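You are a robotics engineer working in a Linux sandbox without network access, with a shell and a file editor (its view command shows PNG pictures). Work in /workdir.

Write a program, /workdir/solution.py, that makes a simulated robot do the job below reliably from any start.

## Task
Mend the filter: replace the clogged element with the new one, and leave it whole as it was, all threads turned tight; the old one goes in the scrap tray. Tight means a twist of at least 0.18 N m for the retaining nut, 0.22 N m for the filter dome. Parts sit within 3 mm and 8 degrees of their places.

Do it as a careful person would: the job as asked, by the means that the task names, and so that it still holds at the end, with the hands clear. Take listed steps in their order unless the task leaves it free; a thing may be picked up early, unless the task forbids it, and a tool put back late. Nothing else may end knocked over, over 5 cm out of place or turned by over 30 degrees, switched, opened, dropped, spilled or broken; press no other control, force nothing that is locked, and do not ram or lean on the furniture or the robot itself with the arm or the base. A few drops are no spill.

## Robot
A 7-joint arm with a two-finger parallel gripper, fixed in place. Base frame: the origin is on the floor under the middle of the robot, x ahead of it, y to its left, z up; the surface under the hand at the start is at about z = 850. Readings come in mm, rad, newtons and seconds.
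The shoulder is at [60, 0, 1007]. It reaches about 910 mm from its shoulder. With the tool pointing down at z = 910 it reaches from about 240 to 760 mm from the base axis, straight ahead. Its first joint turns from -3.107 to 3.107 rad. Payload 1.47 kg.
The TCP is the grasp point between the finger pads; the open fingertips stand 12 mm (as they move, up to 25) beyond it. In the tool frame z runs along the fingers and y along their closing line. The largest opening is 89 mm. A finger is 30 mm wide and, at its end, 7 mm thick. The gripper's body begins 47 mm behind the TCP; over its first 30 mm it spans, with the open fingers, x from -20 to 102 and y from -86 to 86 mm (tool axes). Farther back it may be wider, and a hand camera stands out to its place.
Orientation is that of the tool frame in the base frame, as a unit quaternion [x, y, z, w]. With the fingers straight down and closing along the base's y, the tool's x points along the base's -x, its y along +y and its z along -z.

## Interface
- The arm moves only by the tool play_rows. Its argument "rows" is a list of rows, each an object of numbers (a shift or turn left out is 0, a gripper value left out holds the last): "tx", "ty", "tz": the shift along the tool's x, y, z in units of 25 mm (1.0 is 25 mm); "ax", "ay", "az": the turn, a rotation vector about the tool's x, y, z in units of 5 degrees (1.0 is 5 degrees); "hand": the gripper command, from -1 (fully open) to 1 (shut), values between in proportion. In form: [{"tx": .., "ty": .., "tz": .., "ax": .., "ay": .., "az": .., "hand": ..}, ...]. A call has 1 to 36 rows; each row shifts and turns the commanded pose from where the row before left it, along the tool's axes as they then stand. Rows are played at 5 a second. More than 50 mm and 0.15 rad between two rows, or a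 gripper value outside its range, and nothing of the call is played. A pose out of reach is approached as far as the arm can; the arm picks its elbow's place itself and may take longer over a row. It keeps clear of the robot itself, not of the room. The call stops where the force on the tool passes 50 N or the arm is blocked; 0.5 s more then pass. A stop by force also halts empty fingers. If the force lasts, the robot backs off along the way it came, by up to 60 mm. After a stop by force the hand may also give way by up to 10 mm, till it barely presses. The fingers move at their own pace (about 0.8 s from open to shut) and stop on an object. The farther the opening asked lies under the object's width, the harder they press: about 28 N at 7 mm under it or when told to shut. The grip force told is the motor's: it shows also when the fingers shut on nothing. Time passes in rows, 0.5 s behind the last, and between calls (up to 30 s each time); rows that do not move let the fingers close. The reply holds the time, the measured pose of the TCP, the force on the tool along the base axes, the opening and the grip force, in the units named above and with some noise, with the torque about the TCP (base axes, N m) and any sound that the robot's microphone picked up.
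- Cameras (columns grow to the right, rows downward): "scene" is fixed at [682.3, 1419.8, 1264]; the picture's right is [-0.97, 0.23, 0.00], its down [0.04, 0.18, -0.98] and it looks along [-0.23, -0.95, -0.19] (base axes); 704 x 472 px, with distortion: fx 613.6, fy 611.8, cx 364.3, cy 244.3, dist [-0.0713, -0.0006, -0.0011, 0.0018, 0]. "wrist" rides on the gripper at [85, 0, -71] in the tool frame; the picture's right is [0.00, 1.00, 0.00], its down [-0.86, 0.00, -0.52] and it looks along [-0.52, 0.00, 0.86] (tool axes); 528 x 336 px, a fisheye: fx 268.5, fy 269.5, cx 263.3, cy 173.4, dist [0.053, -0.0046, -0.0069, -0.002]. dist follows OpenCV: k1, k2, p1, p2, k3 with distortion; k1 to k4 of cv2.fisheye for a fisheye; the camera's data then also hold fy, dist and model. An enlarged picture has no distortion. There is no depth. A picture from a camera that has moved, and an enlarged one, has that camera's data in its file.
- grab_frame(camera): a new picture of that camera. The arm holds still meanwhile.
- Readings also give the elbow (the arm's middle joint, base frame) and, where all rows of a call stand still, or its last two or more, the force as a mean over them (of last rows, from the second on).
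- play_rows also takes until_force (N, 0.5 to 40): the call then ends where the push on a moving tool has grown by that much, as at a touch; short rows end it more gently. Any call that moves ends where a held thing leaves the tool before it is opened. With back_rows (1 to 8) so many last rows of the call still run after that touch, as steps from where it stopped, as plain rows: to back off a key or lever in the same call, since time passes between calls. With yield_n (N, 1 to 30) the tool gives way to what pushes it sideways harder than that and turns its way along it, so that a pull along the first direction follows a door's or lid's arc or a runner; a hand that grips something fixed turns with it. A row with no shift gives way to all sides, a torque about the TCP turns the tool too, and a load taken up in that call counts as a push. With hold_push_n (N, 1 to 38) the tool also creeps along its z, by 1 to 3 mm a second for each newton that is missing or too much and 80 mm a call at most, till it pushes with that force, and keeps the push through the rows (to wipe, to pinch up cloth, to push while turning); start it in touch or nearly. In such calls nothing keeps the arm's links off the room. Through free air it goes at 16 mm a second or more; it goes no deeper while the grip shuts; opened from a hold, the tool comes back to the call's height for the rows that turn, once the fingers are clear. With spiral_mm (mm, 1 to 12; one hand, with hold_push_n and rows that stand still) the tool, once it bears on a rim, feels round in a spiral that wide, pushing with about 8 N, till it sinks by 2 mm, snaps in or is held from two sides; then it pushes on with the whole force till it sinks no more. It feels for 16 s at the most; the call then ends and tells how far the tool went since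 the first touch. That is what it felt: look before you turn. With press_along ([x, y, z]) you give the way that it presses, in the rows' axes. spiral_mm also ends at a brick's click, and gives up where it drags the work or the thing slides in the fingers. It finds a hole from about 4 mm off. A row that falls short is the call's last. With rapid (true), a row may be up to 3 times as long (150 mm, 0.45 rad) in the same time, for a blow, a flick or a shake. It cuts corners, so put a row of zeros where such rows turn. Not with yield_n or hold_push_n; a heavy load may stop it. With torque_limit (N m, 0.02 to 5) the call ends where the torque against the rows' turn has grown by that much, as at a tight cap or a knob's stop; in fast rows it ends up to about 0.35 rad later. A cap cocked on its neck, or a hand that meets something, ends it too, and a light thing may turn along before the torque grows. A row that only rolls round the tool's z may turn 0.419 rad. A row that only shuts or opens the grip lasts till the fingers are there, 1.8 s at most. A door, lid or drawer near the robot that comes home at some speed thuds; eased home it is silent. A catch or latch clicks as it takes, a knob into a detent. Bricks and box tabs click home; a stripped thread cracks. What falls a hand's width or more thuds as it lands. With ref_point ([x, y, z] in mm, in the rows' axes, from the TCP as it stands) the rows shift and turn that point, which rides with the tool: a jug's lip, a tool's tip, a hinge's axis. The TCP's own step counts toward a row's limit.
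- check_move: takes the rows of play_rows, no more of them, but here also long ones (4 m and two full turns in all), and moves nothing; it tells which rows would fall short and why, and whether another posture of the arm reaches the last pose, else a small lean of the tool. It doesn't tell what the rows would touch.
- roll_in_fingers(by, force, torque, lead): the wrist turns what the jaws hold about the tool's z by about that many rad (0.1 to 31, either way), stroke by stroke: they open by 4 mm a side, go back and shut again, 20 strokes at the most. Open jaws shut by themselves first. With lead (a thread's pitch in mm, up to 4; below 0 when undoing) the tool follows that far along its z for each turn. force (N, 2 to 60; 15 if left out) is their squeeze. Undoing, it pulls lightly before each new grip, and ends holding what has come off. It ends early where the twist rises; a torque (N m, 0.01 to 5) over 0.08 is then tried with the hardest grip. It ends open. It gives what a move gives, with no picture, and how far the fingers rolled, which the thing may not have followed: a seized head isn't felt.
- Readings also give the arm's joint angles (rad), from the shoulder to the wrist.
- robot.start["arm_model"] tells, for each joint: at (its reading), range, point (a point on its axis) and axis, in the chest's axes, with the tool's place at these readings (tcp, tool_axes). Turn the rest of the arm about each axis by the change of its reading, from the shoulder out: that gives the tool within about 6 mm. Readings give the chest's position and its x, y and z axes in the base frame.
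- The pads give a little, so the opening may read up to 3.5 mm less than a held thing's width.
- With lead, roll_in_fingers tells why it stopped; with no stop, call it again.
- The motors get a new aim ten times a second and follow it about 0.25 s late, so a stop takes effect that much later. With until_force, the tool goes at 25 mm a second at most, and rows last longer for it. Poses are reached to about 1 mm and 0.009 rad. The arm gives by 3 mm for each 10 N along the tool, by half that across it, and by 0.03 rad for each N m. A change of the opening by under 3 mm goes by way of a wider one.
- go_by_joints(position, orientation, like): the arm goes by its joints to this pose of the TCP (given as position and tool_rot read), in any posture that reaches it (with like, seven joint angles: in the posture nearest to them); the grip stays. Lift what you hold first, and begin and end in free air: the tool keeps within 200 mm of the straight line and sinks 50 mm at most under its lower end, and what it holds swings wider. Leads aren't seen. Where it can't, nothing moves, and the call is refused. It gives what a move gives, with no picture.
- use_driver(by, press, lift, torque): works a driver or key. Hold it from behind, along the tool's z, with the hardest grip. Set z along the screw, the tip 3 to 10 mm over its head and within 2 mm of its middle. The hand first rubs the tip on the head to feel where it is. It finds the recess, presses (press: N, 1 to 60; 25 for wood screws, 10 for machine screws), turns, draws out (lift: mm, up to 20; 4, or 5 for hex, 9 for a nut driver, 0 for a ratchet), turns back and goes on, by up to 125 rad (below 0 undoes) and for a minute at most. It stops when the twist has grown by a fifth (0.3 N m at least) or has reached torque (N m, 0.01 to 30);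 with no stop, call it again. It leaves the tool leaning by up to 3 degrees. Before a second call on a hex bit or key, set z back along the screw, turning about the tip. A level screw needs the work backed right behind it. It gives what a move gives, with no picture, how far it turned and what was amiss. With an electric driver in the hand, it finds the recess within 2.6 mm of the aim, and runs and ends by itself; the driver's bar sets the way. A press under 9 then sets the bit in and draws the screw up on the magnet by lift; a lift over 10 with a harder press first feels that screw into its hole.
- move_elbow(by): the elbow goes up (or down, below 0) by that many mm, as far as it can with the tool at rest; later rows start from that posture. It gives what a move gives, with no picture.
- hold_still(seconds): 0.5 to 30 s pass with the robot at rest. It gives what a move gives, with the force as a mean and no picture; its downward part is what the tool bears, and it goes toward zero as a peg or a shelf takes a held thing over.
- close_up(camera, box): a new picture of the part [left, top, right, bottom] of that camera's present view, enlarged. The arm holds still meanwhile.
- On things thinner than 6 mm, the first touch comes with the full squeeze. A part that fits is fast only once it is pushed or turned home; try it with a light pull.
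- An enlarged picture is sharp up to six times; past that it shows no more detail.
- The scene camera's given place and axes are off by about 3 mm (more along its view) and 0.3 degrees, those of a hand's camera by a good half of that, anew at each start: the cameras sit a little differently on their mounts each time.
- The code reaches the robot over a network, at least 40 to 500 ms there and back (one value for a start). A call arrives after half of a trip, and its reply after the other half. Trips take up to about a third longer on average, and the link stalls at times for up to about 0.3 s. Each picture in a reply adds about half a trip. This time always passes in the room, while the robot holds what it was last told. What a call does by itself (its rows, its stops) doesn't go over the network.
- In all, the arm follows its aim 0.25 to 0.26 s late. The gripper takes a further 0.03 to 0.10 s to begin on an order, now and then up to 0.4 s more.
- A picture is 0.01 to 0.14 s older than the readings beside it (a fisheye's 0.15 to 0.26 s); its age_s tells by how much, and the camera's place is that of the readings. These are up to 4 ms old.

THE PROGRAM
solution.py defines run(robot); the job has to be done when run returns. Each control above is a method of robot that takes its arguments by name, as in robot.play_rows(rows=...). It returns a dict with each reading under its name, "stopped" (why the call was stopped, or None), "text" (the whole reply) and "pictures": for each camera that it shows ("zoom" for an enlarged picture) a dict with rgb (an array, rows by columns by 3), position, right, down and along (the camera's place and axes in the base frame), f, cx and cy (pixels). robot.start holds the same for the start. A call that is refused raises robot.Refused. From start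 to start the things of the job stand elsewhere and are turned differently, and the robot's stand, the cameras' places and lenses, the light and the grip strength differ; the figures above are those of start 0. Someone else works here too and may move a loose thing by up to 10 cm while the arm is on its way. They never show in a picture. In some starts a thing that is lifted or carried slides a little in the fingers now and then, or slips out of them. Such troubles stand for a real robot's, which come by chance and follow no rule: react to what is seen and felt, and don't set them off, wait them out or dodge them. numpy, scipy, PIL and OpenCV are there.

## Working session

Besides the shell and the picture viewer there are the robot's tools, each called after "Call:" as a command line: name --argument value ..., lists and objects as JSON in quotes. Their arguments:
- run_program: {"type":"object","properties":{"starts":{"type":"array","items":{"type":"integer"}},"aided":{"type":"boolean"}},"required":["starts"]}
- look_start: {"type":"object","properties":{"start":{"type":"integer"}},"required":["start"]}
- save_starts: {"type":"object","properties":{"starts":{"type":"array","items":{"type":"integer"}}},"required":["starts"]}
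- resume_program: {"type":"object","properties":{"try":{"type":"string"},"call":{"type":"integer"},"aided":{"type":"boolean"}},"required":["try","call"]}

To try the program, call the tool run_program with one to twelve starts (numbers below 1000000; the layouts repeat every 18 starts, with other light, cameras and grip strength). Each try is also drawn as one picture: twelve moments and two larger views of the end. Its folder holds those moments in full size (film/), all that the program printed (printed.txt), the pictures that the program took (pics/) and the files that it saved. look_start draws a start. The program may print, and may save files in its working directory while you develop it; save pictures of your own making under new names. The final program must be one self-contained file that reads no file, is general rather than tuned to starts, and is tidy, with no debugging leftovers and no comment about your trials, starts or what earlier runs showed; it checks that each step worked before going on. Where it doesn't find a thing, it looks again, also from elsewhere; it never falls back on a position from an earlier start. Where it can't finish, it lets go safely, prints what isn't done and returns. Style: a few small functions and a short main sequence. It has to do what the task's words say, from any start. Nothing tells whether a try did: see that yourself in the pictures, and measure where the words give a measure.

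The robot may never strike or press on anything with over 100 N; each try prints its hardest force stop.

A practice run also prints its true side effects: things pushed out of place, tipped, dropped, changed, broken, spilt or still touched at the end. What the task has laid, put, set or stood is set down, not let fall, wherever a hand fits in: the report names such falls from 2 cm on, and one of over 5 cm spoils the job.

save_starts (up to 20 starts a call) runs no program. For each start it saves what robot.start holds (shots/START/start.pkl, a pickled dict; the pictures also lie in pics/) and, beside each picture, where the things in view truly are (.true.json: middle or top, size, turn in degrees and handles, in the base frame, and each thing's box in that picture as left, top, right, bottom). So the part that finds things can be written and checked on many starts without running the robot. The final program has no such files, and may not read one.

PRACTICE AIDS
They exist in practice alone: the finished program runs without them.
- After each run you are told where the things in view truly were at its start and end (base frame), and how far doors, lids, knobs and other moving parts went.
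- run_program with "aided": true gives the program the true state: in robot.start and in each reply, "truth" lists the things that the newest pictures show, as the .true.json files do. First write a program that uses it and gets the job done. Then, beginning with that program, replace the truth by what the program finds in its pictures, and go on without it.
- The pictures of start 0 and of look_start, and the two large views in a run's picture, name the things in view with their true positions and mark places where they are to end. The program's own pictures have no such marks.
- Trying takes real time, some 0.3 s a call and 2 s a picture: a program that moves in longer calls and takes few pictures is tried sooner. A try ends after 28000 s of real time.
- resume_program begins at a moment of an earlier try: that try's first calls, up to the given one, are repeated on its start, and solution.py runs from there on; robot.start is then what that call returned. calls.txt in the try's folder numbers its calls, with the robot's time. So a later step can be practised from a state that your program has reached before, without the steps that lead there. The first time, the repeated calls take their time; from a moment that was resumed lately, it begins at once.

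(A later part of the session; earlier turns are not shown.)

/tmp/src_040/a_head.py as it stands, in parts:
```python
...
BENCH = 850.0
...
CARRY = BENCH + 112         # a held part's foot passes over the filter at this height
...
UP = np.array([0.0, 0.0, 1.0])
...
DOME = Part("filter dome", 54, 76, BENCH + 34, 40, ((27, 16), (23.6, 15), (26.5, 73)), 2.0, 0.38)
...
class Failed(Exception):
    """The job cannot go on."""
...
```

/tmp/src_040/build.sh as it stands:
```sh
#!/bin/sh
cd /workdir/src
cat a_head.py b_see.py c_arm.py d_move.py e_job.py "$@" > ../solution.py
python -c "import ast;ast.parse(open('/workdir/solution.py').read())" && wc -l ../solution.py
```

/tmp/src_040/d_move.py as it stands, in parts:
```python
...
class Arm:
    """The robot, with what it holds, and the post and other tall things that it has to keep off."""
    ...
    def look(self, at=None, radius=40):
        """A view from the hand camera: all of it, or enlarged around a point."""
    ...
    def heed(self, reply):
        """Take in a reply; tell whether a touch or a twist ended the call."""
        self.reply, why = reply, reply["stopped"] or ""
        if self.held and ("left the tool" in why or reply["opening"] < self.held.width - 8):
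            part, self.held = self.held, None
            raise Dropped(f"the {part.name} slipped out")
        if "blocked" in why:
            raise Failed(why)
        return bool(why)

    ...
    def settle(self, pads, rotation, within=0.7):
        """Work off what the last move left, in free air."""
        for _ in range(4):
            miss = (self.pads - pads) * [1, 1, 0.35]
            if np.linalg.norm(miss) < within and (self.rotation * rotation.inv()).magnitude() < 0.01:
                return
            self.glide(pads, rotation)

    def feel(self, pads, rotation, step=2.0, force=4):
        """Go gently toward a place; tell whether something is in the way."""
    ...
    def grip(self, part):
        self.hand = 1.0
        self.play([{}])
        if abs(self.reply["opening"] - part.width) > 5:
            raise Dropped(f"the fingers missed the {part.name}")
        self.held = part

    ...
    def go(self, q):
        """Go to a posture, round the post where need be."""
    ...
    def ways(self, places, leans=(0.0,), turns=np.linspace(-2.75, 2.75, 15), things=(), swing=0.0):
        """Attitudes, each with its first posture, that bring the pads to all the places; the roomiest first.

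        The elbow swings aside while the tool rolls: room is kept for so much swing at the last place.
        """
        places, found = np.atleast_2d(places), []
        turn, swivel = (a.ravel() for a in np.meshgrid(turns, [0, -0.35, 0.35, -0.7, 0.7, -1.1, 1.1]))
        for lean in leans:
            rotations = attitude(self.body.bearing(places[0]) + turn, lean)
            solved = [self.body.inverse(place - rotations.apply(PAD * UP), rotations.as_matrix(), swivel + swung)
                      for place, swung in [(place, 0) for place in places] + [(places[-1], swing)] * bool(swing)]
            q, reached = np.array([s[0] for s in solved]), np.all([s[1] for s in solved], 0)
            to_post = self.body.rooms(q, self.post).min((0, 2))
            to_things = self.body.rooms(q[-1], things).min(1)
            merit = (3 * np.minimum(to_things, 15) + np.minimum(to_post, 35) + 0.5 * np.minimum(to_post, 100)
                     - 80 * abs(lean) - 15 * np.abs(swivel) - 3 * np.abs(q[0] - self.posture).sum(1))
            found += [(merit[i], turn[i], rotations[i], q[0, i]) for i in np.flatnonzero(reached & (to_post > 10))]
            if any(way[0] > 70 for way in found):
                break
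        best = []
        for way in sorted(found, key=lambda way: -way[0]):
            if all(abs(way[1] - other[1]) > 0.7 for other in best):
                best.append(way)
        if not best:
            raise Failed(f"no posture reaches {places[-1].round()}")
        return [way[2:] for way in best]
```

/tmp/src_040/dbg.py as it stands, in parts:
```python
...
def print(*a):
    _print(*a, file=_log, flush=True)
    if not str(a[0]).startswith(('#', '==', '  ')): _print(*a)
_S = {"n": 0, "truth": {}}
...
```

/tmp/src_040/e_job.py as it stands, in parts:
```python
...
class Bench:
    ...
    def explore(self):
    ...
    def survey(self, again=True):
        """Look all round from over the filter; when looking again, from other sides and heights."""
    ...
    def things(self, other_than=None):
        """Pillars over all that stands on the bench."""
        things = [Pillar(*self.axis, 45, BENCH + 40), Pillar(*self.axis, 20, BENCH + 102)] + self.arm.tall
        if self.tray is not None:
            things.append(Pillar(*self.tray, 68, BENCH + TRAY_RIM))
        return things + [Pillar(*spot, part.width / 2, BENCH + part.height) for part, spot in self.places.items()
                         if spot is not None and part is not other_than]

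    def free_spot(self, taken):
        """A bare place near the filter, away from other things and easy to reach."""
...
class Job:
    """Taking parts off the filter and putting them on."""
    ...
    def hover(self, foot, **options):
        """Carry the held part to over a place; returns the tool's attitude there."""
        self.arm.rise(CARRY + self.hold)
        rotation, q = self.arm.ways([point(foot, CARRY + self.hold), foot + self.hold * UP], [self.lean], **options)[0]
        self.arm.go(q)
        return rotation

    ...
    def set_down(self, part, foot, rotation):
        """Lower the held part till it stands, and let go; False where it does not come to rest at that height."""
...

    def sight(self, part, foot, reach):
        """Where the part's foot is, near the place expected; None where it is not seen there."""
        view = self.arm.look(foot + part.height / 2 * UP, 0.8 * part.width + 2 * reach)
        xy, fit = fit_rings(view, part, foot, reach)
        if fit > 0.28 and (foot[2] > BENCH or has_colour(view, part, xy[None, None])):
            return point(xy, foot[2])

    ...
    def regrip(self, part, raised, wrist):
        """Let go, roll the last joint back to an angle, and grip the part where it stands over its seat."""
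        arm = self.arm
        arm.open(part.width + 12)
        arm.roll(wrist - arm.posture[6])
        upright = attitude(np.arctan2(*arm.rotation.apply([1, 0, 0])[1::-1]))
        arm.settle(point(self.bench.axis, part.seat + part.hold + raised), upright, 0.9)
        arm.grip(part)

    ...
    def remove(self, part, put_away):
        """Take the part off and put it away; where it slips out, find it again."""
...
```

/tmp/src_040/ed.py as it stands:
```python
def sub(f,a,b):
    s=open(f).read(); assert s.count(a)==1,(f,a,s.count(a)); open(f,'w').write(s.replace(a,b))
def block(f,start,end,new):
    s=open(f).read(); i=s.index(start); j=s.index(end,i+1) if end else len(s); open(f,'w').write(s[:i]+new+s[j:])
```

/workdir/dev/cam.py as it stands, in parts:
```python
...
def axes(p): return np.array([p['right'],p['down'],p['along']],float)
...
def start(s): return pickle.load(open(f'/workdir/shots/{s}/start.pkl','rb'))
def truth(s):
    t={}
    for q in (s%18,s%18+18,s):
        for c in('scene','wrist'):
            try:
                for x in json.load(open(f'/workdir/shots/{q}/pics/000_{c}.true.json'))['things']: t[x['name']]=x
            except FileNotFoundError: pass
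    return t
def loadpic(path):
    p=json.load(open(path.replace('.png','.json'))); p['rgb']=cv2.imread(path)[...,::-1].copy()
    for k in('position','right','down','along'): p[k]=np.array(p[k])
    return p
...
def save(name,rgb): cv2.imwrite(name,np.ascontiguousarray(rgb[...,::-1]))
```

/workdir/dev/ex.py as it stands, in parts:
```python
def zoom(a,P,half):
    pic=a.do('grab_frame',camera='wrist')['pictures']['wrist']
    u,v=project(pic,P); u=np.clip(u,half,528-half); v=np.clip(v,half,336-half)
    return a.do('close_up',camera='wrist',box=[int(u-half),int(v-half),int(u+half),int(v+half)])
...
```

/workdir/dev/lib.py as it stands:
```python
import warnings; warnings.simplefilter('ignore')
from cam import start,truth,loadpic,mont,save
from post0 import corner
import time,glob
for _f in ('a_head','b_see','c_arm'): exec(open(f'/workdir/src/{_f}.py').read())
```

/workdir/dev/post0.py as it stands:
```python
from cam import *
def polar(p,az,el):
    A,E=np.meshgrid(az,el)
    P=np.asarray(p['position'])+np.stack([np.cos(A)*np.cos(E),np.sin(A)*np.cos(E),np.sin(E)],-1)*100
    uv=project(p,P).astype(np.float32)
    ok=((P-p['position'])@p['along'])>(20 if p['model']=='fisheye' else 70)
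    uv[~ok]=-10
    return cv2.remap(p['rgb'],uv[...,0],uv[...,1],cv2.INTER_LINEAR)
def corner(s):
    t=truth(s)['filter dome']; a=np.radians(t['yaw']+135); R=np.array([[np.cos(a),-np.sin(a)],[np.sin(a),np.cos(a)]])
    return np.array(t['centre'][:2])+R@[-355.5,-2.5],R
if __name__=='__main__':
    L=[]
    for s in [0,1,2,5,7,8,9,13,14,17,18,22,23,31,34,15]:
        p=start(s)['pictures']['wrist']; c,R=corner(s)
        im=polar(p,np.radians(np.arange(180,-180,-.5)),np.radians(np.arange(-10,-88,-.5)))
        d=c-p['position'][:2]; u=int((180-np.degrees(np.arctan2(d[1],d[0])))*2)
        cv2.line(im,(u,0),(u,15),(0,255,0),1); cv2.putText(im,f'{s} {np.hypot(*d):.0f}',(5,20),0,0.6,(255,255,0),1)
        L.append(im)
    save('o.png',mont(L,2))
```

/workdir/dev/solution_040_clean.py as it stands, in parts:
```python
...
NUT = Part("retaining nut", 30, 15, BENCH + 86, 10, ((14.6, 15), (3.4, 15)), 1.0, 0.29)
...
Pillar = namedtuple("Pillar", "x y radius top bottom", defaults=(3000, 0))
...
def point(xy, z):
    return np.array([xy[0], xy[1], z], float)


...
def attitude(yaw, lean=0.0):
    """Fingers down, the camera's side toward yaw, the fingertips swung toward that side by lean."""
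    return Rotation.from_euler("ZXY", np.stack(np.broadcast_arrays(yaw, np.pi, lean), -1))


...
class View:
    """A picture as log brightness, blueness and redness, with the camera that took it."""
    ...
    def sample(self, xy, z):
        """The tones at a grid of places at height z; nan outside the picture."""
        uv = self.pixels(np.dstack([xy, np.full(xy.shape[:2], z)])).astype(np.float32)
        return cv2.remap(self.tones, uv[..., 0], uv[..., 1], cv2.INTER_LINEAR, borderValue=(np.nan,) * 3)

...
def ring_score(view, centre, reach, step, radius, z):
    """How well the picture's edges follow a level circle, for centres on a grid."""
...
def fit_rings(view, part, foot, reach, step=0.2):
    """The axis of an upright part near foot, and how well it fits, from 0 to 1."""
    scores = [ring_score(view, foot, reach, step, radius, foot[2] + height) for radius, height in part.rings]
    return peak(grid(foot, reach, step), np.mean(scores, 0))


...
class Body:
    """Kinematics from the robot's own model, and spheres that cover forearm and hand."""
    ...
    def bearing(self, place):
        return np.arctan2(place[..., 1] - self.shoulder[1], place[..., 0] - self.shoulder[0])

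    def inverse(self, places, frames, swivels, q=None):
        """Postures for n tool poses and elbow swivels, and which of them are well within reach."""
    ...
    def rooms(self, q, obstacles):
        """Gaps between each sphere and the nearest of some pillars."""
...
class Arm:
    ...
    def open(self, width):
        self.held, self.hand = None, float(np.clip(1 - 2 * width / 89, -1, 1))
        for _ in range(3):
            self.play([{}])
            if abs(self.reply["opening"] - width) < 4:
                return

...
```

```bash
cd /workdir; f=runs/041_start216/log.txt; for n in $(grep -n 'slipped out' $f | cut -d: -f1); do sed -n "$((n-12)),$((n+1))p" $f | cut -c1-210; echo ...; done; echo; f=runs/041_start243/log.txt; grep -n 'TRUTH leaflet' $f; for n in $(grep -n 'TRUTH leaflet' $f | tail -n +2 | head -2 | cut -d: -f1); do sed -n "$((n-8)),$((n))p" $f | cut -c1-170; echo ...; done; grep -o 'sw -\?[0-9.]*' $f | cut -d' ' -f2 | tr '\n' ' ' | cut -c1-600
```

```text
#188 close_up
  -> fit_rings retaining nut foot [587.27 391.27 850.  ] d [0.  0.6] fit 0.76
  colour [ 4.02  0.82 -0.7 ] [[ True]]
#189 play6 {'until_force': 4} t389.2 [587.4, 392.4, 875.7] y59 l[-2 -4] F[-0.6, -0.3, 0.3] T0.03 o53.4 g0.0 j7 -0.38 sw -0.02 room 129 
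#190 play1  t390.5 [587.3, 392.4, 875.8] y59 l[-2 -4] F[0.14, 0.02, -0.22] T0.0 o30.6 g27.6 j7 -0.38 sw -0.02 room 129 
  -> pick retaining nut True
  -> fetch retaining nut True
== put_on retaining nut
#191 play9  t393.1 [586.6, 392.8, 986.5] y59 l[-2 -4] F[0.1, 0.4, 0.1] T0.0 o30.6 g28.5 j7 -0.38 sw -0.02 room 129 
      TRUTH retaining nut [586.0, 391.0, 968.0] tilt 0
#192 go_b0  t395.8 [500.9, 327.4, 988.0] y158 l[3 4] F[0.9, 0.3, -1.0] T-0.05 o0.1 g23.3 j7 -1.90 sw -0.34 room 194 heard: thud; stopped: the held thing left the tool; the commanded pose is now the measured one
      TRUTH retaining nut [430.0, 460.0, 866.0] tilt 90
the retaining nut slipped out
#193 play1  t397.3 [501.5, 326.7, 988.1] y158 l[3 4] F[-0.02, 0.14, 0.17] T0.01 o53.5 g0.2 j7 -1.90 sw -0.34 room 194 
...
#212 close_up
  -> fit_rings retaining nut foot [339.57 474.37 850.  ] d [-3.   4.8] fit 0.39
  colour [ 3.43  0.45 -0.37] [[ True]]
#213 play6 {'until_force': 4} t433.4 [336.4, 479.7, 876.9] y-53 l[-4 -3] F[0.1, 0.7, -0.4] T-0.02 o53.5 g0.1 j7 2.42 sw -0.65 room 112 
#214 play1  t434.7 [336.5, 479.6, 875.8] y-53 l[-1 -2] F[0.18, -0.02, 0.11] T0.01 o31.3 g27.9 j7 2.42 sw -0.65 room 113 
  -> pick retaining nut True
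  -> fetch retaining nut True
== put_on retaining nut
#215 play9  t437.2 [336.0, 479.0, 987.8] y-53 l[-1 -2] F[-0.5, 0.1, 0.6] T0.0 o30.8 g28.0 j7 2.33 sw -0.61 room 97 
      TRUTH retaining nut [341.0, 473.0, 977.0] tilt 90
#216 go_b0  t443.1 [495.6, 325.6, 988.0] y163 l[-3 -4] F[0.0, -0.1, -0.4] T0.01 o15.7 g27.9 j7 -1.98 sw -0.35 room 194 
      TRUTH retaining nut [486.0, 329.0, 973.0] tilt 90
the retaining nut slipped out
#217 play1  t444.4 [495.7, 325.6, 987.9] y163 l[-3 -4] F[-0.28, 0.29, -0.07] T-0.02 o53.8 g0.1 j7 -1.98 sw -0.35 room 194 
...

11:      TRUTH leaflet [524.0, 161.0, 983.0] tilt 0
82:      TRUTH leaflet [522.0, 162.0, 983.0] tilt 0
86:      TRUTH leaflet [523.0, 164.0, 983.0] tilt 0
#51 play1  t100.4 [425.3, 325.7, 947.1] y-148 l[2 1] F[-0.45, 0.43, -1.06] T0.03 o66.1 g0.1 j7 -2.20 sw -1.43 room 230 the forearm leant on something, up to 15 N
#52 play13  t103.8 [424.7, 325.1, 946.8] y-41 l[-4  1] F[-1.1, -0.1, 0.1] T0.0 o66.1 g0.2 j7 1.82 sw -0.52 room 241 the forearm leant on something, up to 8 N
#53 play2  t105.1 [424.8, 325.3, 944.1] y-41 l[-4  1] F[0.4, 0.3, 1.0] T-0.02 o66.1 g0.0 j7 1.82 sw -0.52 room 242 
#54 play1  t107.1 [424.6, 325.0, 944.3] y-41 l[-4  0] F[-0.01, -0.15, -0.02] T0.05 o52.6 g27.7 j7 1.82 sw -0.52 room 242 
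#55 play14 {'torque_limit': 1.5} t110.7 [424.0, 325.0, 945.7] y-149 l[-1  2] F[-4.1, 1.7, -5.6] T0.0 o52.6 g27.8 j7 -2.18 sw -1.43 room 228 the forearm leant on something
#56 play5  t112.6 [423.9, 325.0, 945.7] y-149 l[-1  2] F[-1.54, 1.83, -8.32] T-0.01 o52.6 g27.2 j7 -2.18 sw -1.43 room 228 the forearm leant on something, up to 14 N
#57 play1  t114.7 [424.6, 325.4, 948.1] y-148 l[3 3] F[-0.27, -0.02, -1.0] T0.03 o65.9 g0.1 j7 -2.20 sw -1.43 room 230 the forearm leant on something, up to 13 N
#58 play12  t118.0 [424.2, 325.0, 947.7] y-41 l[-2  1] F[-0.4, -0.9, 0.3] T0.01 o65.9 g0.1 j7 1.83 sw -0.53 room 242 the forearm leant on something, up to 8 N
      TRUTH leaflet [522.0, 162.0, 983.0] tilt 0
...
#55 play14 {'torque_limit': 1.5} t110.7 [424.0, 325.0, 945.7] y-149 l[-1  2] F[-4.1, 1.7, -5.6] T0.0 o52.6 g27.8 j7 -2.18 sw -1.43 room 228 the forearm leant on something
#56 play5  t112.6 [423.9, 325.0, 945.7] y-149 l[-1  2] F[-1.54, 1.83, -8.32] T-0.01 o52.6 g27.2 j7 -2.18 sw -1.43 room 228 the forearm leant on something, up to 14 N
#57 play1  t114.7 [424.6, 325.4, 948.1] y-148 l[3 3] F[-0.27, -0.02, -1.0] T0.03 o65.9 g0.1 j7 -2.20 sw -1.43 room 230 the forearm leant on something, up to 13 N
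#58 play12  t118.0 [424.2, 325.0, 947.7] y-41 l[-2  1] F[-0.4, -0.9, 0.3] T0.01 o65.9 g0.1 j7 1.83 sw -0.53 room 242 the forearm leant on something, up to 8 N
      TRUTH leaflet [522.0, 162.0, 983.0] tilt 0
#59 play1  t119.9 [424.4, 325.2, 947.9] y-41 l[-2  1] F[-0.05, 0.11, 0.07] T-0.04 o52.6 g27.3 j7 1.83 sw -0.53 room 242 
#60 play14 {'torque_limit': 1.5} t123.6 [424.7, 325.1, 951.0] y-149 l[-3  3] F[0.5, -0.2, -0.9] T-0.01 o52.6 g27.8 j7 -2.19 sw -1.44 room 229 the forearm leant on somethi
#61 play5  t125.5 [424.0, 325.5, 952.0] y-149 l[-6 -2] F[0.05, 0.11, -0.56] T0.01 o52.6 g27.5 j7 -2.19 sw -1.44 room 229 the forearm leant on something, up to 6 N
      TRUTH leaflet [523.0, 164.0, 983.0] tilt 0
...
-0.99 -0.92 -0.35 -0.43 -0.42 -0.35 -0.31 -0.25 -0.27 -0.30 -0.33 -0.36 -0.35 -0.32 -0.30 -0.26 -0.26 -0.28 -0.34 -0.34 -0.34 -1.30 -1.30 -1.30 -0.51 -0.51 -1.42 -1.42 -1.42 -0.52 -0.52 -0.53 -0.53 -1.43 -1.43 -1.43 -0.52 -0.52 -0.52 -1.43 -1.43 -1.43 -0.53 -0.53 -1.44 -1.44 -1.43 -1.43 -1.40 -0.80 -0.38 -0.02 -0.02 -0.03 -0.03 -0.03 -0.03 -0.04 -0.04 0.00 0.00 0.00 0.00 -0.01 -0.01 -0.01 -0.01 -0.01 -0.02 -0.02 -0.02 -0.01 -0.01 -0.01 -0.01 -0.02 -0.02 -0.02 -0.01 -0.02 -0.02 -0.03 -0.03 -0.03 -0.02 -0.02 -0.02 -0.03 -0.03 -0.03 -0.02 -0.02 -0.02 -0.03 -0.03 -0.03 -0.02 -0.02 -0.02 -0.03 -0.0
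```

```bash
cd /workdir; python - <<'EOF'
import glob,re,numpy as np
from PIL import Image, ImageDraw
# elbow swing in rolls
rows=[]
for f in sorted(glob.glob('runs/03[2-5]*/log.txt')+glob.glob('runs/041*/log.txt')):
    L=open(f).read().split('\n'); cur=None
    for i,l in enumerate(L):
        if l.startswith(('== unscrew','== put_on ret','== put_on filter')): cur=[None,0,f,1e9]; rows.append(cur)
        if l.startswith(('== park','== sits')): cur=None
        m=re.search(r'sw (-?[\d.]+) room (-?\d+)',l)
        if m and cur is not None:
            s=float(m.group(1))
            if ' go_b' in l: cur[0]=s; cur[1]=0; cur[3]=1e9
            elif cur[0] is not None: cur[1]=max(cur[1],abs(s)); cur[3]=min(cur[3],int(m.group(2)))
R=np.array([(r[0],r[1],r[3]) for r in rows if r[0] is not None and r[1]>0])
for name,k in (('start~0',abs(R[:,0])<0.1),('start swung',abs(R[:,0])>=0.1)):
    print(name,k.sum(),'max |sw| pct',np.percentile(R[k,1],[50,90,100]),'min room',R[k,2].min())
fs=[f for f in sorted(glob.glob('runs/041_start216/pics/*zoom.png'))[-4:]]+sorted(glob.glob('runs/040_start216/pics/*zoom.png'))[15:35]
o=Image.new('RGB',(180*8,180*3))
for k,f in enumerate(fs[:24]):
    i=Image.open(f).resize((180,180)); ImageDraw.Draw(i).text((2,2),f[5:8]+' '+f.split('/')[-1][:3],fill='yellow'); o.paste(i,(180*(k%8),180*(k//8)))
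o.save('dev/o.png')
EOF
grep -l leant runs/0[34]*/log.txt
```

```text
start~0 34 max |sw| pct [0.2  0.35 0.42] min room 90.0
start swung 37 max |sw| pct [0.68  1.164 1.44 ] min room 90.0
runs/031_start11/log.txt
runs/041_start243/log.txt
```

View /workdir/dev/o.png

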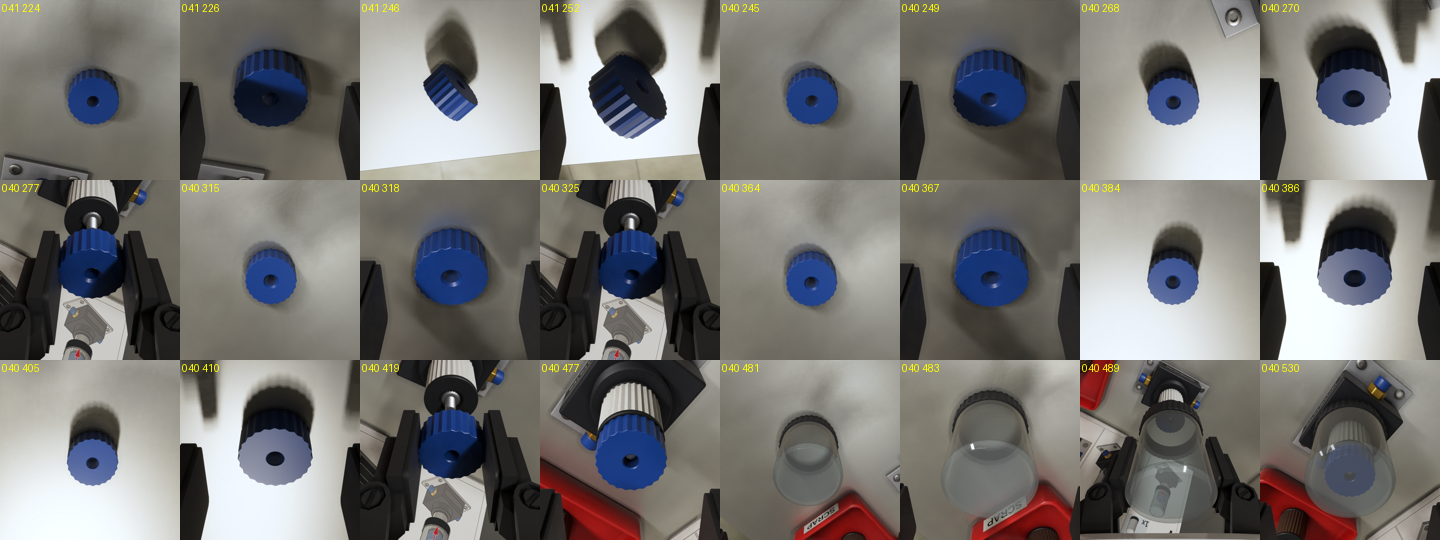

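```bash
cd /workdir/dev; python - <<'EOF'
from lib import *
np.set_printoptions(precision=2,suppress=True,linewidth=200)
o=[]
for s in range(36):
    b=Body(start(s)); post=[Pillar(*corner(s)[0],30)]; c=np.array(truth(s)['filter dome']['centre'][:2])
    T,S,Z=(a.ravel() for a in np.meshgrid([-2.2,0,2.2],[-.45,0,.45],[930,1020]))
    q,ok=b.inverse(np.c_[np.tile(c,(len(T),1)),Z],attitude(b.bearing(c)+T).as_matrix(),S)
    o.append((int(b.rooms(q,post).min()),int(ok.all())))
print(o)
for f in [f'../runs/040_start216/pics/{n}_zoom.png' for n in (245,249,268,270,315,318,364,367,384,386,405,410)]+[f'../runs/041_start216/pics/{n}_zoom.png' for n in (224,246,252)]:
    p=loadpic(f); v=View(p); h,w=p['rgb'].shape[:2]
    ray=v.axes[2]+v.axes[0]*(w/2-p['cx'])/p['f']+v.axes[1]*(h/2-p['cy'])/p['f']
    c=v.eye+ray*(857-v.eye[2])/ray[2]
    xy,fit=fit_rings(v,NUT,point(c,850),14)
    print(f[8:11],f[-12:-9],xy,'%.2f'%fit,np.array([ring_score(v,xy,0.6,0.2,r,865).max() for r in (3,3.4,3.8,4.1,4.4,4.7,5,14.6)]))
EOF
```

```text
[(36, 1), (36, 1), (27, 1), (4, 1), (-19, 1), (55, 1), (78, 1), (36, 1), (105, 1), (55, 1), (36, 1), (47, 1), (7, 1), (47, 1), (156, 1), (27, 1), (104, 1), (7, 1), (36, 1), (36, 1), (27, 1), (4, 1), (-18, 1), (55, 1), (78, 1), (36, 1), (105, 1), (55, 1), (36, 1), (47, 1), (7, 1), (47, 1), (156, 1), (27, 1), (104, 1), (7, 1)]
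040 245 [429.89 515.8 ] 0.90 [0.93 0.96 0.87 0.76 0.57 0.35 0.23 0.87]
040 249 [429.84 517.47] 0.82 [0.86 0.89 0.72 0.67 0.55 0.41 0.26 0.83]
040 268 [526.95 425.35] 0.91 [0.96 0.98 0.92 0.95 0.99 0.98 0.83 0.87]
040 270 [527.47 423.51] 0.78 [0.94 0.91 0.8  0.91 0.99 0.99 0.82 0.83]
040 315 [454.55 453.55] 0.86 [0.9  0.94 0.89 0.72 0.68 0.78 0.68 0.86]
040 318 [454.22 455.74] 0.69 [0.84 0.86 0.61 0.46 0.52 0.6  0.47 0.79]
040 364 [454.24 453.14] 0.86 [0.9  0.94 0.88 0.7  0.7  0.77 0.66 0.86]
040 367 [454.56 454.72] 0.70 [0.84 0.87 0.64 0.47 0.53 0.63 0.5  0.8 ]
040 384 [454.79 457.51] 0.92 [0.97 0.98 0.94 0.97 0.99 0.99 0.86 0.87]
040 386 [456.44 455.9 ] 0.78 [0.94 0.92 0.83 0.97 1.   1.   0.85 0.82]
040 405 [517.27 461.33] 0.92 [0.94 0.98 0.99 0.96 0.73 0.41 0.31 0.86]
040 410 [518.53 459.86] 0.89 [0.89 0.99 1.   0.99 0.77 0.43 0.32 0.8 ]
041 224 [587.81 390.56] 0.92 [0.94 0.98 0.92 0.75 0.57 0.35 0.23 0.88]
041 246 [338.84 474.11] 0.30 [0.31 0.31 0.3  0.25 0.2  0.15 0.06 0.34]
041 252 [339.23 476.73] 0.37 [0.34 0.24 0.16 0.15 0.14 0.09 0.16 0.54]
```

```bash
cd /workdir/dev; python - <<'EOF'
from lib import *
import re,json
np.set_printoptions(precision=2,suppress=True,linewidth=200)
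for s in (2,3,4,12,15,17):
    b=Body(start(s)); post=[Pillar(*corner(s)[0],30)]; c=np.array(truth(s)['filter dome']['centre'][:2]); o=[]
    for sw in (-.7,-.35,0,.2,.45):
        T,Z=(a.ravel() for a in np.meshgrid([-2.2,0,2.2],[930,1020]))
        q,ok=b.inverse(np.c_[np.tile(c,(len(T),1)),Z],attitude(b.bearing(c)+T).as_matrix(),np.full(len(T),sw)); o.append(int(b.rooms(q,post).min()))
    print(s,o)
out=[]
for d in sorted(glob.glob('../runs/03[2-7]*')+glob.glob('../runs/040*')):
    for f in sorted(glob.glob(d+'/pics/*zoom.png'))[9:]:
        j=json.load(open(f[:-3]+'json'))
        if not 1040<j['position'][2]<1085: continue
        p=loadpic(f); v=View(p); h,w=p['rgb'].shape[:2]
        ray=v.axes[2]+v.axes[0]*(w/2-p['cx'])/p['f']+v.axes[1]*(h/2-p['cy'])/p['f']
        c=v.eye+ray*(857-v.eye[2])/ray[2]
        if v.sample(c[None,None,:2]+[9,0],865)[0,0,1]<0.15: continue
        xy,fit=fit_rings(v,NUT,point(c,850),14,0.3)
        if fit>0.3: out.append((fit,ring_score(v,xy,0.4,0.2,5.0,865).max(),ring_score(v,xy,0.4,0.2,4.8,865).max(),d[8:]+'/'+f[-12:-9]))
print(len(out)); print('lowest fits',sorted((round(o[0],2),o[3]) for o in out)[:8])
print([(round(float(o[1]),2),round(float(o[2]),2),o[3]) for o in sorted(out,key=lambda o:-o[1])[:12]])
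EOF
```

```text
2 [201, 164, 113, 74, 27]
3 [178, 139, 89, 50, 4]
4 [187, 141, 81, 36, -19]
12 [210, 167, 108, 63, 7]
15 [201, 164, 114, 75, 27]
17 [210, 167, 108, 63, 7]
79
lowest fits [(np.float64(0.3), '032_start11/368'), (np.float64(0.3), '033_start81/295'), (np.float64(0.3), '037_start211/219'), (np.float64(0.3), '037_start211/287'), (np.float64(0.3), '040_start5103/250'), (np.float64(0.31), '033_start75/326'), (np.float64(0.31), '033_start78/307'), (np.float64(0.31), '037_start213/293')]
[(0.86, 0.98, '040_start216/384'), (0.83, 0.95, '040_start216/268'), (0.66, 0.74, '040_start216/315'), (0.57, 0.66, '040_start216/364'), (0.5, 0.52, '037_start211/219'), (0.5, 0.52, '040_start5103/250'), (0.49, 0.54, '032_start3/330'), (0.46, 0.5, '033_start78/307'), (0.45, 0.5, '033_start75/326'), (0.45, 0.51, '037_start210/300'), (0.44, 0.52, '040_start216/325'), (0.44, 0.48, '033_start89/309')]
```

```bash
cd /workdir; python - <<'EOF'
import glob,re,collections
rows=[]
for f in sorted(glob.glob('runs/03[2-5]*/log.txt')+glob.glob('runs/041*/log.txt')):
    cur=None
    for l in open(f):
        if l.startswith(('== unscrew','== put_on ret','== put_on filter')): cur=[l.split()[1],int(f.split('start')[1].split('/')[0])%18,None,[]]; rows.append(cur)
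        if l.startswith(('== park','== sits')): cur=None
        m=re.search(r'sw (-?[\d.]+) room (-?\d+)',l)
        if m and cur:
            if ' go_b' in l: cur[2]=float(m.group(1)); cur[3]=[]
            else: cur[3].append(float(m.group(1)))
G=collections.defaultdict(list)
for k,lay,s,v in rows:
    if s is not None and len(v)>8: G[k,round(s/.35)*.35].append('%d:%.1f/%.1f'%(lay,min(v),max(v)))
for k in sorted(G): print(k,' '.join(G[k]))
EOF
```

```text
('put_on', -0.7) 12:-0.7/-0.1 12:-0.7/-0.1 3:-0.7/-0.1 3:-0.7/-0.1 3:-0.7/-0.1 4:-0.7/-0.1 4:-0.7/-0.1 15:-0.7/-0.1 15:-0.7/-0.1 17:-0.7/-0.1 17:-0.7/-0.2
('put_on', -0.35) 11:-0.8/-0.1 11:-0.6/-0.1 1:-0.3/-0.0 1:-0.3/-0.1 6:-0.3/0.0 6:-0.3/0.0 9:-0.4/-0.0 9:-0.4/-0.0 10:-0.3/-0.1 10:-0.3/-0.1 13:-0.6/-0.1 13:-0.5/-0.1 0:-0.3/-0.1 0:-0.3/-0.1 9:-0.4/-0.1 9:-0.4/-0.0
('put_on', 0.0) 8:-0.1/0.2 8:-0.1/0.3 16:-0.1/0.2 16:-0.1/0.2 16:-0.1/0.2 16:-0.1/0.3
('unscrew', -0.35) 12:-1.3/-0.4 3:-1.0/-0.3 3:-1.0/-0.3 4:-1.1/-0.3 4:-1.1/-0.3 15:-1.1/-0.3 0:-1.3/-0.4 0:-1.3/-0.3 9:-1.4/-0.3
('unscrew', 0.0) 11:0.0/0.0 11:-0.0/0.1 12:-0.2/0.0 1:-0.2/0.0 1:-0.2/-0.0 3:-0.4/0.0 3:-0.4/0.0 6:-0.3/0.0 6:-0.3/0.0 8:-0.3/-0.0 8:-0.3/0.0 9:-0.0/-0.0 9:-0.0/0.0 10:-0.2/0.0 10:-0.2/-0.0 13:-0.0/0.0 13:-0.0/0.1 15:-0.4/0.0 16:-0.3/0.0 16:-0.3/0.0 17:-0.2/0.0 17:-0.2/0.0 0:-0.2/0.0 16:-0.3/0.0 16:-0.3/0.0 0:-0.2/-0.0 9:-0.0/0.0
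```

```bash
cd /workdir/src; cat > /tmp/e.py <<'EOF'
from ed import *
sub('d_move.py','''        The elbow swings aside while the tool rolls: room is kept for so much swing at the last place.
''','''        The elbow swings aside while the tool rolls, the more so the farther out it begins: room is kept for
        so much swing at the last place.
''')
sub('d_move.py','''                     - 80 * abs(lean) - 15 * np.abs(swivel) - 3 * np.abs(q[0] - self.posture).sum(1))''',
'''                     - 80 * abs(lean) - (80 if swing else 15) * np.abs(swivel) - 3 * np.abs(q[0] - self.posture).sum(1))''')
sub('d_move.py','reply["opening"] < self.held.width - 8)','reply["opening"] < 9)')
sub('e_job.py','''    def sight(self, part, foot, reach):
''','''    def quarter_turn(self, foot, lean, **options):
        """Grip the nut across, and set it down with the tool leaning far forward; returns the tool's yaw there."""
        arm, bench = self.arm, self.bench
        self.hold = 10 + 15 * abs(np.sin(lean))
        pads = foot + self.hold * UP
        rotation, q = arm.ways([point(foot, CARRY + self.hold), pads], [lean], things=bench.things(NUT), **options)[0]
        arm.go(q)
        if not arm.feel(pads, rotation, step=4):
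            arm.settle(pads, rotation, 0.9)
            arm.grip(NUT)
            self.lean, self.hold, bench.places[NUT] = 0.9, 16, None
            spot = point(bench.free_spot([]), BENCH)
            rotation = self.hover(spot, turns=np.linspace(-1.6, 1.6, 9), things=bench.things())
            if not self.set_down(NUT, spot, rotation):
                raise Failed("there is no room to turn the nut over")
            bench.places[NUT] = spot[:2]
        return yaw_of(rotation)

    def sight(self, part, foot, reach):
''')
sub('e_job.py','attitude(np.arctan2(*arm.rotation.apply([1, 0, 0])[1::-1]))','attitude(yaw_of(arm.rotation))')
open('a_head.py','a').write('''

def yaw_of(rotation):
    x, y, _ = rotation.apply([1, 0, 0])
    return np.arctan2(y, x)
''')
EOF
PYTHONPATH=. python /tmp/e.py
cat > x_flip.py <<'EOF'
def _run(robot):
    job = Job(Arm(robot)); b, arm = job.bench, job.arm
    b.explore()
    job.remove(DOME, job.park); job.remove(NUT, job.park)
    print("parked at call", _S["n"], "POST", np.array(arm.post), "AXIS", b.axis)
    arm.open(54)
    yaw = job.quarter_turn(point(b.places[NUT], BENCH), -0.5)
    foot = point(b.places[NUT], BENCH)
    print("yaw", yaw, "foot", foot, "call", _S["n"])
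    for turn in (-2.2, -1.4, -0.6, 0, 0.8, 1.6, 2.4):
        arm.go(arm.ways(point(foot, CARRY + 25), turns=[turn])[0][1])
        arm.look(foot + 10 * UP, 55)
    b.survey()
    print([(t["centre"], t["tilt"], t["turn"] if "turn" in t else t) for t in arm.reply.get("truth", []) if t["name"] == "retaining nut"])
EOF
./build.sh dbg.py x_flip.py; tail -c 300 a_head.py
```

```text
1067 ../solution.py
yaw, lean=0.0):
    """Fingers down, the camera's side toward yaw, the fingertips swung toward that side by lean."""
    return Rotation.from_euler("ZXY", np.stack(np.broadcast_arrays(yaw, np.pi, lean), -1))


def yaw_of(rotation):
    x, y, _ = rotation.apply([1, 0, 0])
    return np.arctan2(y, x)
```

Call:
run_program --starts '[243,4,120,121]' --aided true

```text
start 243: the program ran to its end; ended at 377 s after 176 calls; force stops 0; side effects: none; picture: runs/042_start243/film.png
truly, at the start (base frame, mm): new element middle [383.0, 485.0, 870.0], turned 68.0 degrees; retaining nut middle [424.0, 325.0, 943.0], turned -135.0 degrees; filter dome middle [424.0, 325.0, 922.0], turned -135.0 degrees; clogged element middle [424.0, 325.0, 916.0], turned -135.0 degrees; vac scrap top [302.0, 409.0, 854.0], turned 147.0 degrees; scrap tray middle [302.0, 409.0, 864.0], turned 147.0 degrees
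truly, at the end (base frame, mm): new element middle [383.0, 485.0, 870.0], turned 68.0 degrees; retaining nut middle [302.0, 275.0, 865.0], turned -153.0 degrees; filter dome middle [517.0, 397.0, 888.0], turned 53.0 degrees; clogged element middle [424.0, 325.0, 916.0], turned -135.0 degrees; vac scrap top [302.0, 409.0, 854.0], turned 147.0 degrees; leaflet middle [531.0, 128.0, 983.0], turned -145.0 degrees; scrap tray middle [302.0, 409.0, 864.0], turned 147.0 degrees
parked at call 137 POST [[  67.6  317.    30.  3000.     0. ]] AXIS [424.22 325.13]
yaw 2.041749573541024 foot [296.72 265.13 850.  ] call 153
[([302.0, 275.0, 865.0], 90, {'name': 'retaining nut', 'centre': [302.0, 275.0, 865.0], 'size': [30.0, 30.0, 15.0], 'yaw': -153.0, 'tilt': 90, 'foot_top_z': [845.0, 885.0]})]

start 4: the program ran to its end; ended at 357 s after 182 calls; force stops 0; side effects: none; picture: runs/042_start4/film.png
truly, at the start (base frame, mm): new element middle [683.0, 319.0, 870.0], turned -7.0 degrees; retaining nut middle [566.0, 255.0, 943.0], turned -135.0 degrees; filter dome middle [566.0, 255.0, 922.0], turned -135.0 degrees; clogged element middle [566.0, 255.0, 916.0], turned -135.0 degrees; vac scrap top [480.0, 381.0, 854.0], turned 34.0 degrees; leaflet middle [753.0, 88.0, 983.0], turned -127.0 degrees; scrap tray middle [480.0, 381.0, 864.0], turned 34.0 degrees
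truly, at the end (base frame, mm): new element middle [683.0, 319.0, 870.0], turned -7.0 degrees; retaining nut middle [532.0, 145.0, 866.0], turned -5.0 degrees; filter dome middle [459.0, 209.0, 888.0], turned 70.0 degrees; clogged element middle [566.0, 255.0, 916.0], turned -135.0 degrees; vac scrap top [480.0, 381.0, 854.0], turned 34.0 degrees; scrap tray middle [480.0, 381.0, 864.0], turned 34.0 degrees; leaflet middle [753.0, 88.0, 983.0], turned -127.0 degrees
parked at call 144 POST [[ 221.7  243.6   30.  3000.     0. ]] AXIS [565.3  254.22]
yaw 1.4875028710315443 foot [530.3  139.22 850.  ] call 159
[([532.0, 145.0, 866.0], 90, {'name': 'retaining nut', 'centre': [532.0, 145.0, 866.0], 'size': [30.0, 30.0, 15.0], 'yaw': -5.0, 'tilt': 90, 'foot_top_z': [848.0, 883.0]})]

start 120: the program ran to its end; ended at 353 s after 208 calls; force stops 0; side effects: none; picture: runs/042_start120/film.png
truly, at the start (base frame, mm): new element middle [545.0, 394.0, 870.0], turned 75.0 degrees; retaining nut middle [530.0, 290.0, 943.0], turned -135.0 degrees; filter dome middle [530.0, 290.0, 922.0], turned -135.0 degrees; clogged element middle [530.0, 290.0, 916.0], turned -135.0 degrees; vac scrap top [449.0, 180.0, 854.0], turned -135.0 degrees
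truly, at the end (base frame, mm): new element middle [545.0, 394.0, 870.0], turned 75.0 degrees; retaining nut middle [361.0, 262.0, 865.0], turned -141.0 degrees; filter dome middle [432.0, 331.0, 888.0], turned 59.0 degrees; clogged element middle [530.0, 290.0, 916.0], turned -135.0 degrees; vac scrap top [449.0, 180.0, 854.0], turned -135.0 degrees; scrap tray middle [449.0, 180.0, 864.0], turned -135.0 degrees; leaflet middle [703.0, 97.0, 983.0], turned -121.0 degrees
parked at call 166 POST [[ 169.3  275.9   30.  3000.     0. ]] AXIS [529.81 290.32]
yaw -0.8660082532616318 foot [362.31 272.82 850.  ] call 182
[([361.0, 262.0, 865.0], 90, {'name': 'retaining nut', 'centre': [361.0, 262.0, 865.0], 'size': [30.0, 30.0, 15.0], 'yaw': -141.0, 'tilt': 90, 'foot_top_z': [844.0, 887.0]})]

start 121: the program ran to its end; ended at 342 s after 173 calls; force stops 0; side effects: none; picture: runs/042_start121/film.png
truly, at the start (base frame, mm): new element middle [423.0, 425.0, 870.0], turned 171.0 degrees; retaining nut middle [389.0, 290.0, 943.0], turned -135.0 degrees; filter dome middle [389.0, 290.0, 922.0], turned -135.0 degrees; clogged element middle [389.0, 290.0, 916.0], turned -135.0 degrees; vac scrap top [264.0, 348.0, 854.0], turned -46.0 degrees; scrap tray middle [264.0, 348.0, 864.0], turned -46.0 degrees
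truly, at the end (base frame, mm): new element middle [423.0, 425.0, 870.0], turned 171.0 degrees; retaining nut middle [322.0, 477.0, 866.0], turned 39.0 degrees; filter dome middle [537.0, 408.0, 888.0], turned 55.0 degrees; clogged element middle [389.0, 290.0, 916.0], turned -135.0 degrees; vac scrap top [264.0, 348.0, 854.0], turned -46.0 degrees; leaflet middle [512.0, 141.0, 983.0], turned -135.0 degrees; scrap tray middle [264.0, 348.0, 864.0], turned -46.0 degrees
parked at call 137 POST [[  52.9  294.8   30.  3000.     0. ]] AXIS [389.23 289.8 ]
yaw 2.258366786705138 foot [324.23 469.8  850.  ] call 150
[([322.0, 477.0, 866.0], 90, {'name': 'retaining nut', 'centre': [322.0, 477.0, 866.0], 'size': [30.0, 30.0, 15.0], 'yaw': 39.0, 'tilt': 90, 'foot_top_z': [846.0, 885.0]})]
```

```bash
cd /workdir; grep -c leant runs/042*/log.txt; f=runs/042_start243/log.txt; grep -n -B2 'TRUTH leaflet' $f | tail -n +4 | cut -c1-170 | head -24; grep -E 'free_spot \[' runs/042*/log.txt | cut -c6-; sed -n '/parked at/,/^yaw/p' runs/042_start4/log.txt | cut -c1-175; python - <<'EOF'
import glob
from PIL import Image
o=Image.new('RGB',(170*7,170*4))
for r,d in enumerate(sorted(glob.glob('runs/042*'))):
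    for k,f in enumerate(sorted(glob.glob(d+'/pics/*zoom.png'))[-7:]): o.paste(Image.open(f).resize((170,170)),(170*k,170*r))
o.save('dev/o.png')
EOF
```

```text
runs/042_start120/log.txt:0
runs/042_start121/log.txt:0
runs/042_start243/log.txt:1
runs/042_start4/log.txt:0
--
202-#148 play21 {'until_force': 4} t331.8 [302.6, 254.1, 890.9] y117 l[-350  699] F[0.4, 0.1, -0.1] T-0.01 o30.7 g28.1 j7 -2.39 sw 0.00 room 179 the wrist leant on someth
203-      TRUTH retaining nut [293.0, 274.0, 880.0] tilt 80
204:      TRUTH leaflet [529.0, 132.0, 983.0] tilt 0
205-#149 play13 {'until_force': 4} t334.6 [302.9, 253.6, 877.7] y117 l[-350  699] F[0.6, -0.4, 1.6] T0.01 o30.7 g28.0 j7 -2.42 sw 0.00 room 178 stopped in row 9: the forc
206:      TRUTH leaflet [531.0, 128.0, 983.0] tilt 0
042_start120/log.txt:  -> free_spot [432.31 330.32]
042_start120/log.txt:  -> free_spot [362.31 272.82]
042_start120/log.txt:  -> free_spot [362.31 272.82]
042_start121/log.txt:  -> free_spot [536.73 407.3 ]
042_start121/log.txt:  -> free_spot [324.23 469.8 ]
042_start121/log.txt:  -> free_spot [324.23 469.8 ]
042_start243/log.txt:  -> free_spot [516.72 397.63]
042_start243/log.txt:  -> free_spot [296.72 265.13]
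042_start243/log.txt:  -> free_spot [296.72 265.13]
042_start4/log.txt:  -> free_spot [457.8  209.22]
042_start4/log.txt:  -> free_spot [530.3  139.22]
042_start4/log.txt:  -> free_spot [530.3  139.22]
parked at call 144 POST [[ 221.7  243.6   30.  3000.     0. ]] AXIS [565.3  254.22]
#145 play1  t288.8 [530.5, 139.0, 1003.5] y16 l[-1 -6] F[-0.23, 0.5, 0.29] T0.03 o53.5 g0.1 j7 0.01 sw -0.01 room 113 
#146 go_b0  t291.7 [532.7, 131.5, 993.3] y-73 l[-136  457] F[-0.1, 0.0, -0.7] T0.0 o53.5 g0.1 j7 1.17 sw -0.00 room 159 
#147 play30 {'until_force': 4} t298.4 [531.2, 134.1, 881.8] y-73 l[-136  466] F[-0.5, -0.2, -0.6] T0.05 o53.5 g0.0 j7 1.03 sw -0.01 room 154 
#148 play2  t299.4 [533.3, 130.9, 881.5] y-74 l[-137  458] F[-0.6, 0.3, -0.3] T0.06 o53.5 g0.2 j7 1.03 sw -0.00 room 153 
#149 play2  t300.4 [532.6, 132.3, 881.2] y-74 l[-137  458] F[-0.4, 0.0, -0.3] T-0.01 o53.5 g0.2 j7 1.04 sw -0.01 room 153 
#150 play1  t302.1 [532.7, 132.2, 881.2] y-74 l[-137  458] F[0.02, 0.11, 0.11] T0.03 o30.6 g27.9 j7 1.04 sw -0.00 room 153 
== free_spot
  -> free_spot [530.3  139.22]
#151 play9  t304.5 [532.7, 131.2, 991.8] y-74 l[-137  458] F[0.0, -0.4, -0.1] T-0.03 o30.6 g28.0 j7 1.17 sw -0.00 room 159 
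      TRUTH retaining nut [531.0, 138.0, 968.0] tilt 0
#152 play13  t309.4 [532.4, 131.9, 1169.4] y-74 l[-137  458] F[-0.3, -0.1, 0.2] T-0.01 o30.6 g28.0 j7 1.38 sw 0.00 room 164 
      TRUTH retaining nut [530.0, 139.0, 1146.0] tilt 0
== detour
  -> detour 1
#153 go_b0  t315.9 [529.6, 126.1, 988.2] y85 l[ 67 780] F[0.2, -0.2, -0.4] T-0.01 o30.6 g27.9 j7 -2.06 sw 0.00 room 182 
      TRUTH retaining nut [531.0, 148.0, 977.0] tilt 80
== set_down retaining nut
#154 play21 {'until_force': 4} t320.8 [529.0, 126.5, 891.1] y85 l[ 62 780] F[0.6, 0.0, -0.7] T-0.04 o30.6 g28.1 j7 -2.27 sw -0.00 room 173 
      TRUTH retaining nut [531.0, 149.0, 880.0] tilt 80
#155 play13 {'until_force': 4} t323.2 [529.3, 126.9, 877.7] y85 l[ 61 781] F[0.4, 0.3, 1.9] T-0.03 o30.6 g28.0 j7 -2.30 sw -0.00 room 172 stopped in row 9: the force on the to
#156 play6 {'until_force': 4} t324.3 [529.3, 126.7, 877.7] y85 l[ 61 781] F[0.2, 0.0, 0.6] T0.0 o30.6 g27.9 j7 -2.30 sw -0.00 room 172 stopped in row 3: the force on the tool 
#157 play1  t325.4 [529.2, 126.8, 877.6] y85 l[ 61 781] F[-0.38, -0.06, 0.49] T0.01 o45.4 g0.0 j7 -2.30 sw -0.00 room 172 
#158 play3  t326.6 [529.6, 126.5, 890.9] y85 l[ 61 781] F[0.8, -0.4, 0.4] T0.0 o45.4 g0.0 j7 -2.27 sw -0.00 room 173 
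#159 play9  t329.0 [529.0, 126.3, 997.2] y85 l[ 61 781] F[-0.3, 0.3, 0.8] T0.0 o45.4 g0.0 j7 -2.05 sw -0.00 room 183 
  -> set_down retaining nut True
yaw 1.4875028710315443 foot [530.3  139.22 850.  ] call 159
```

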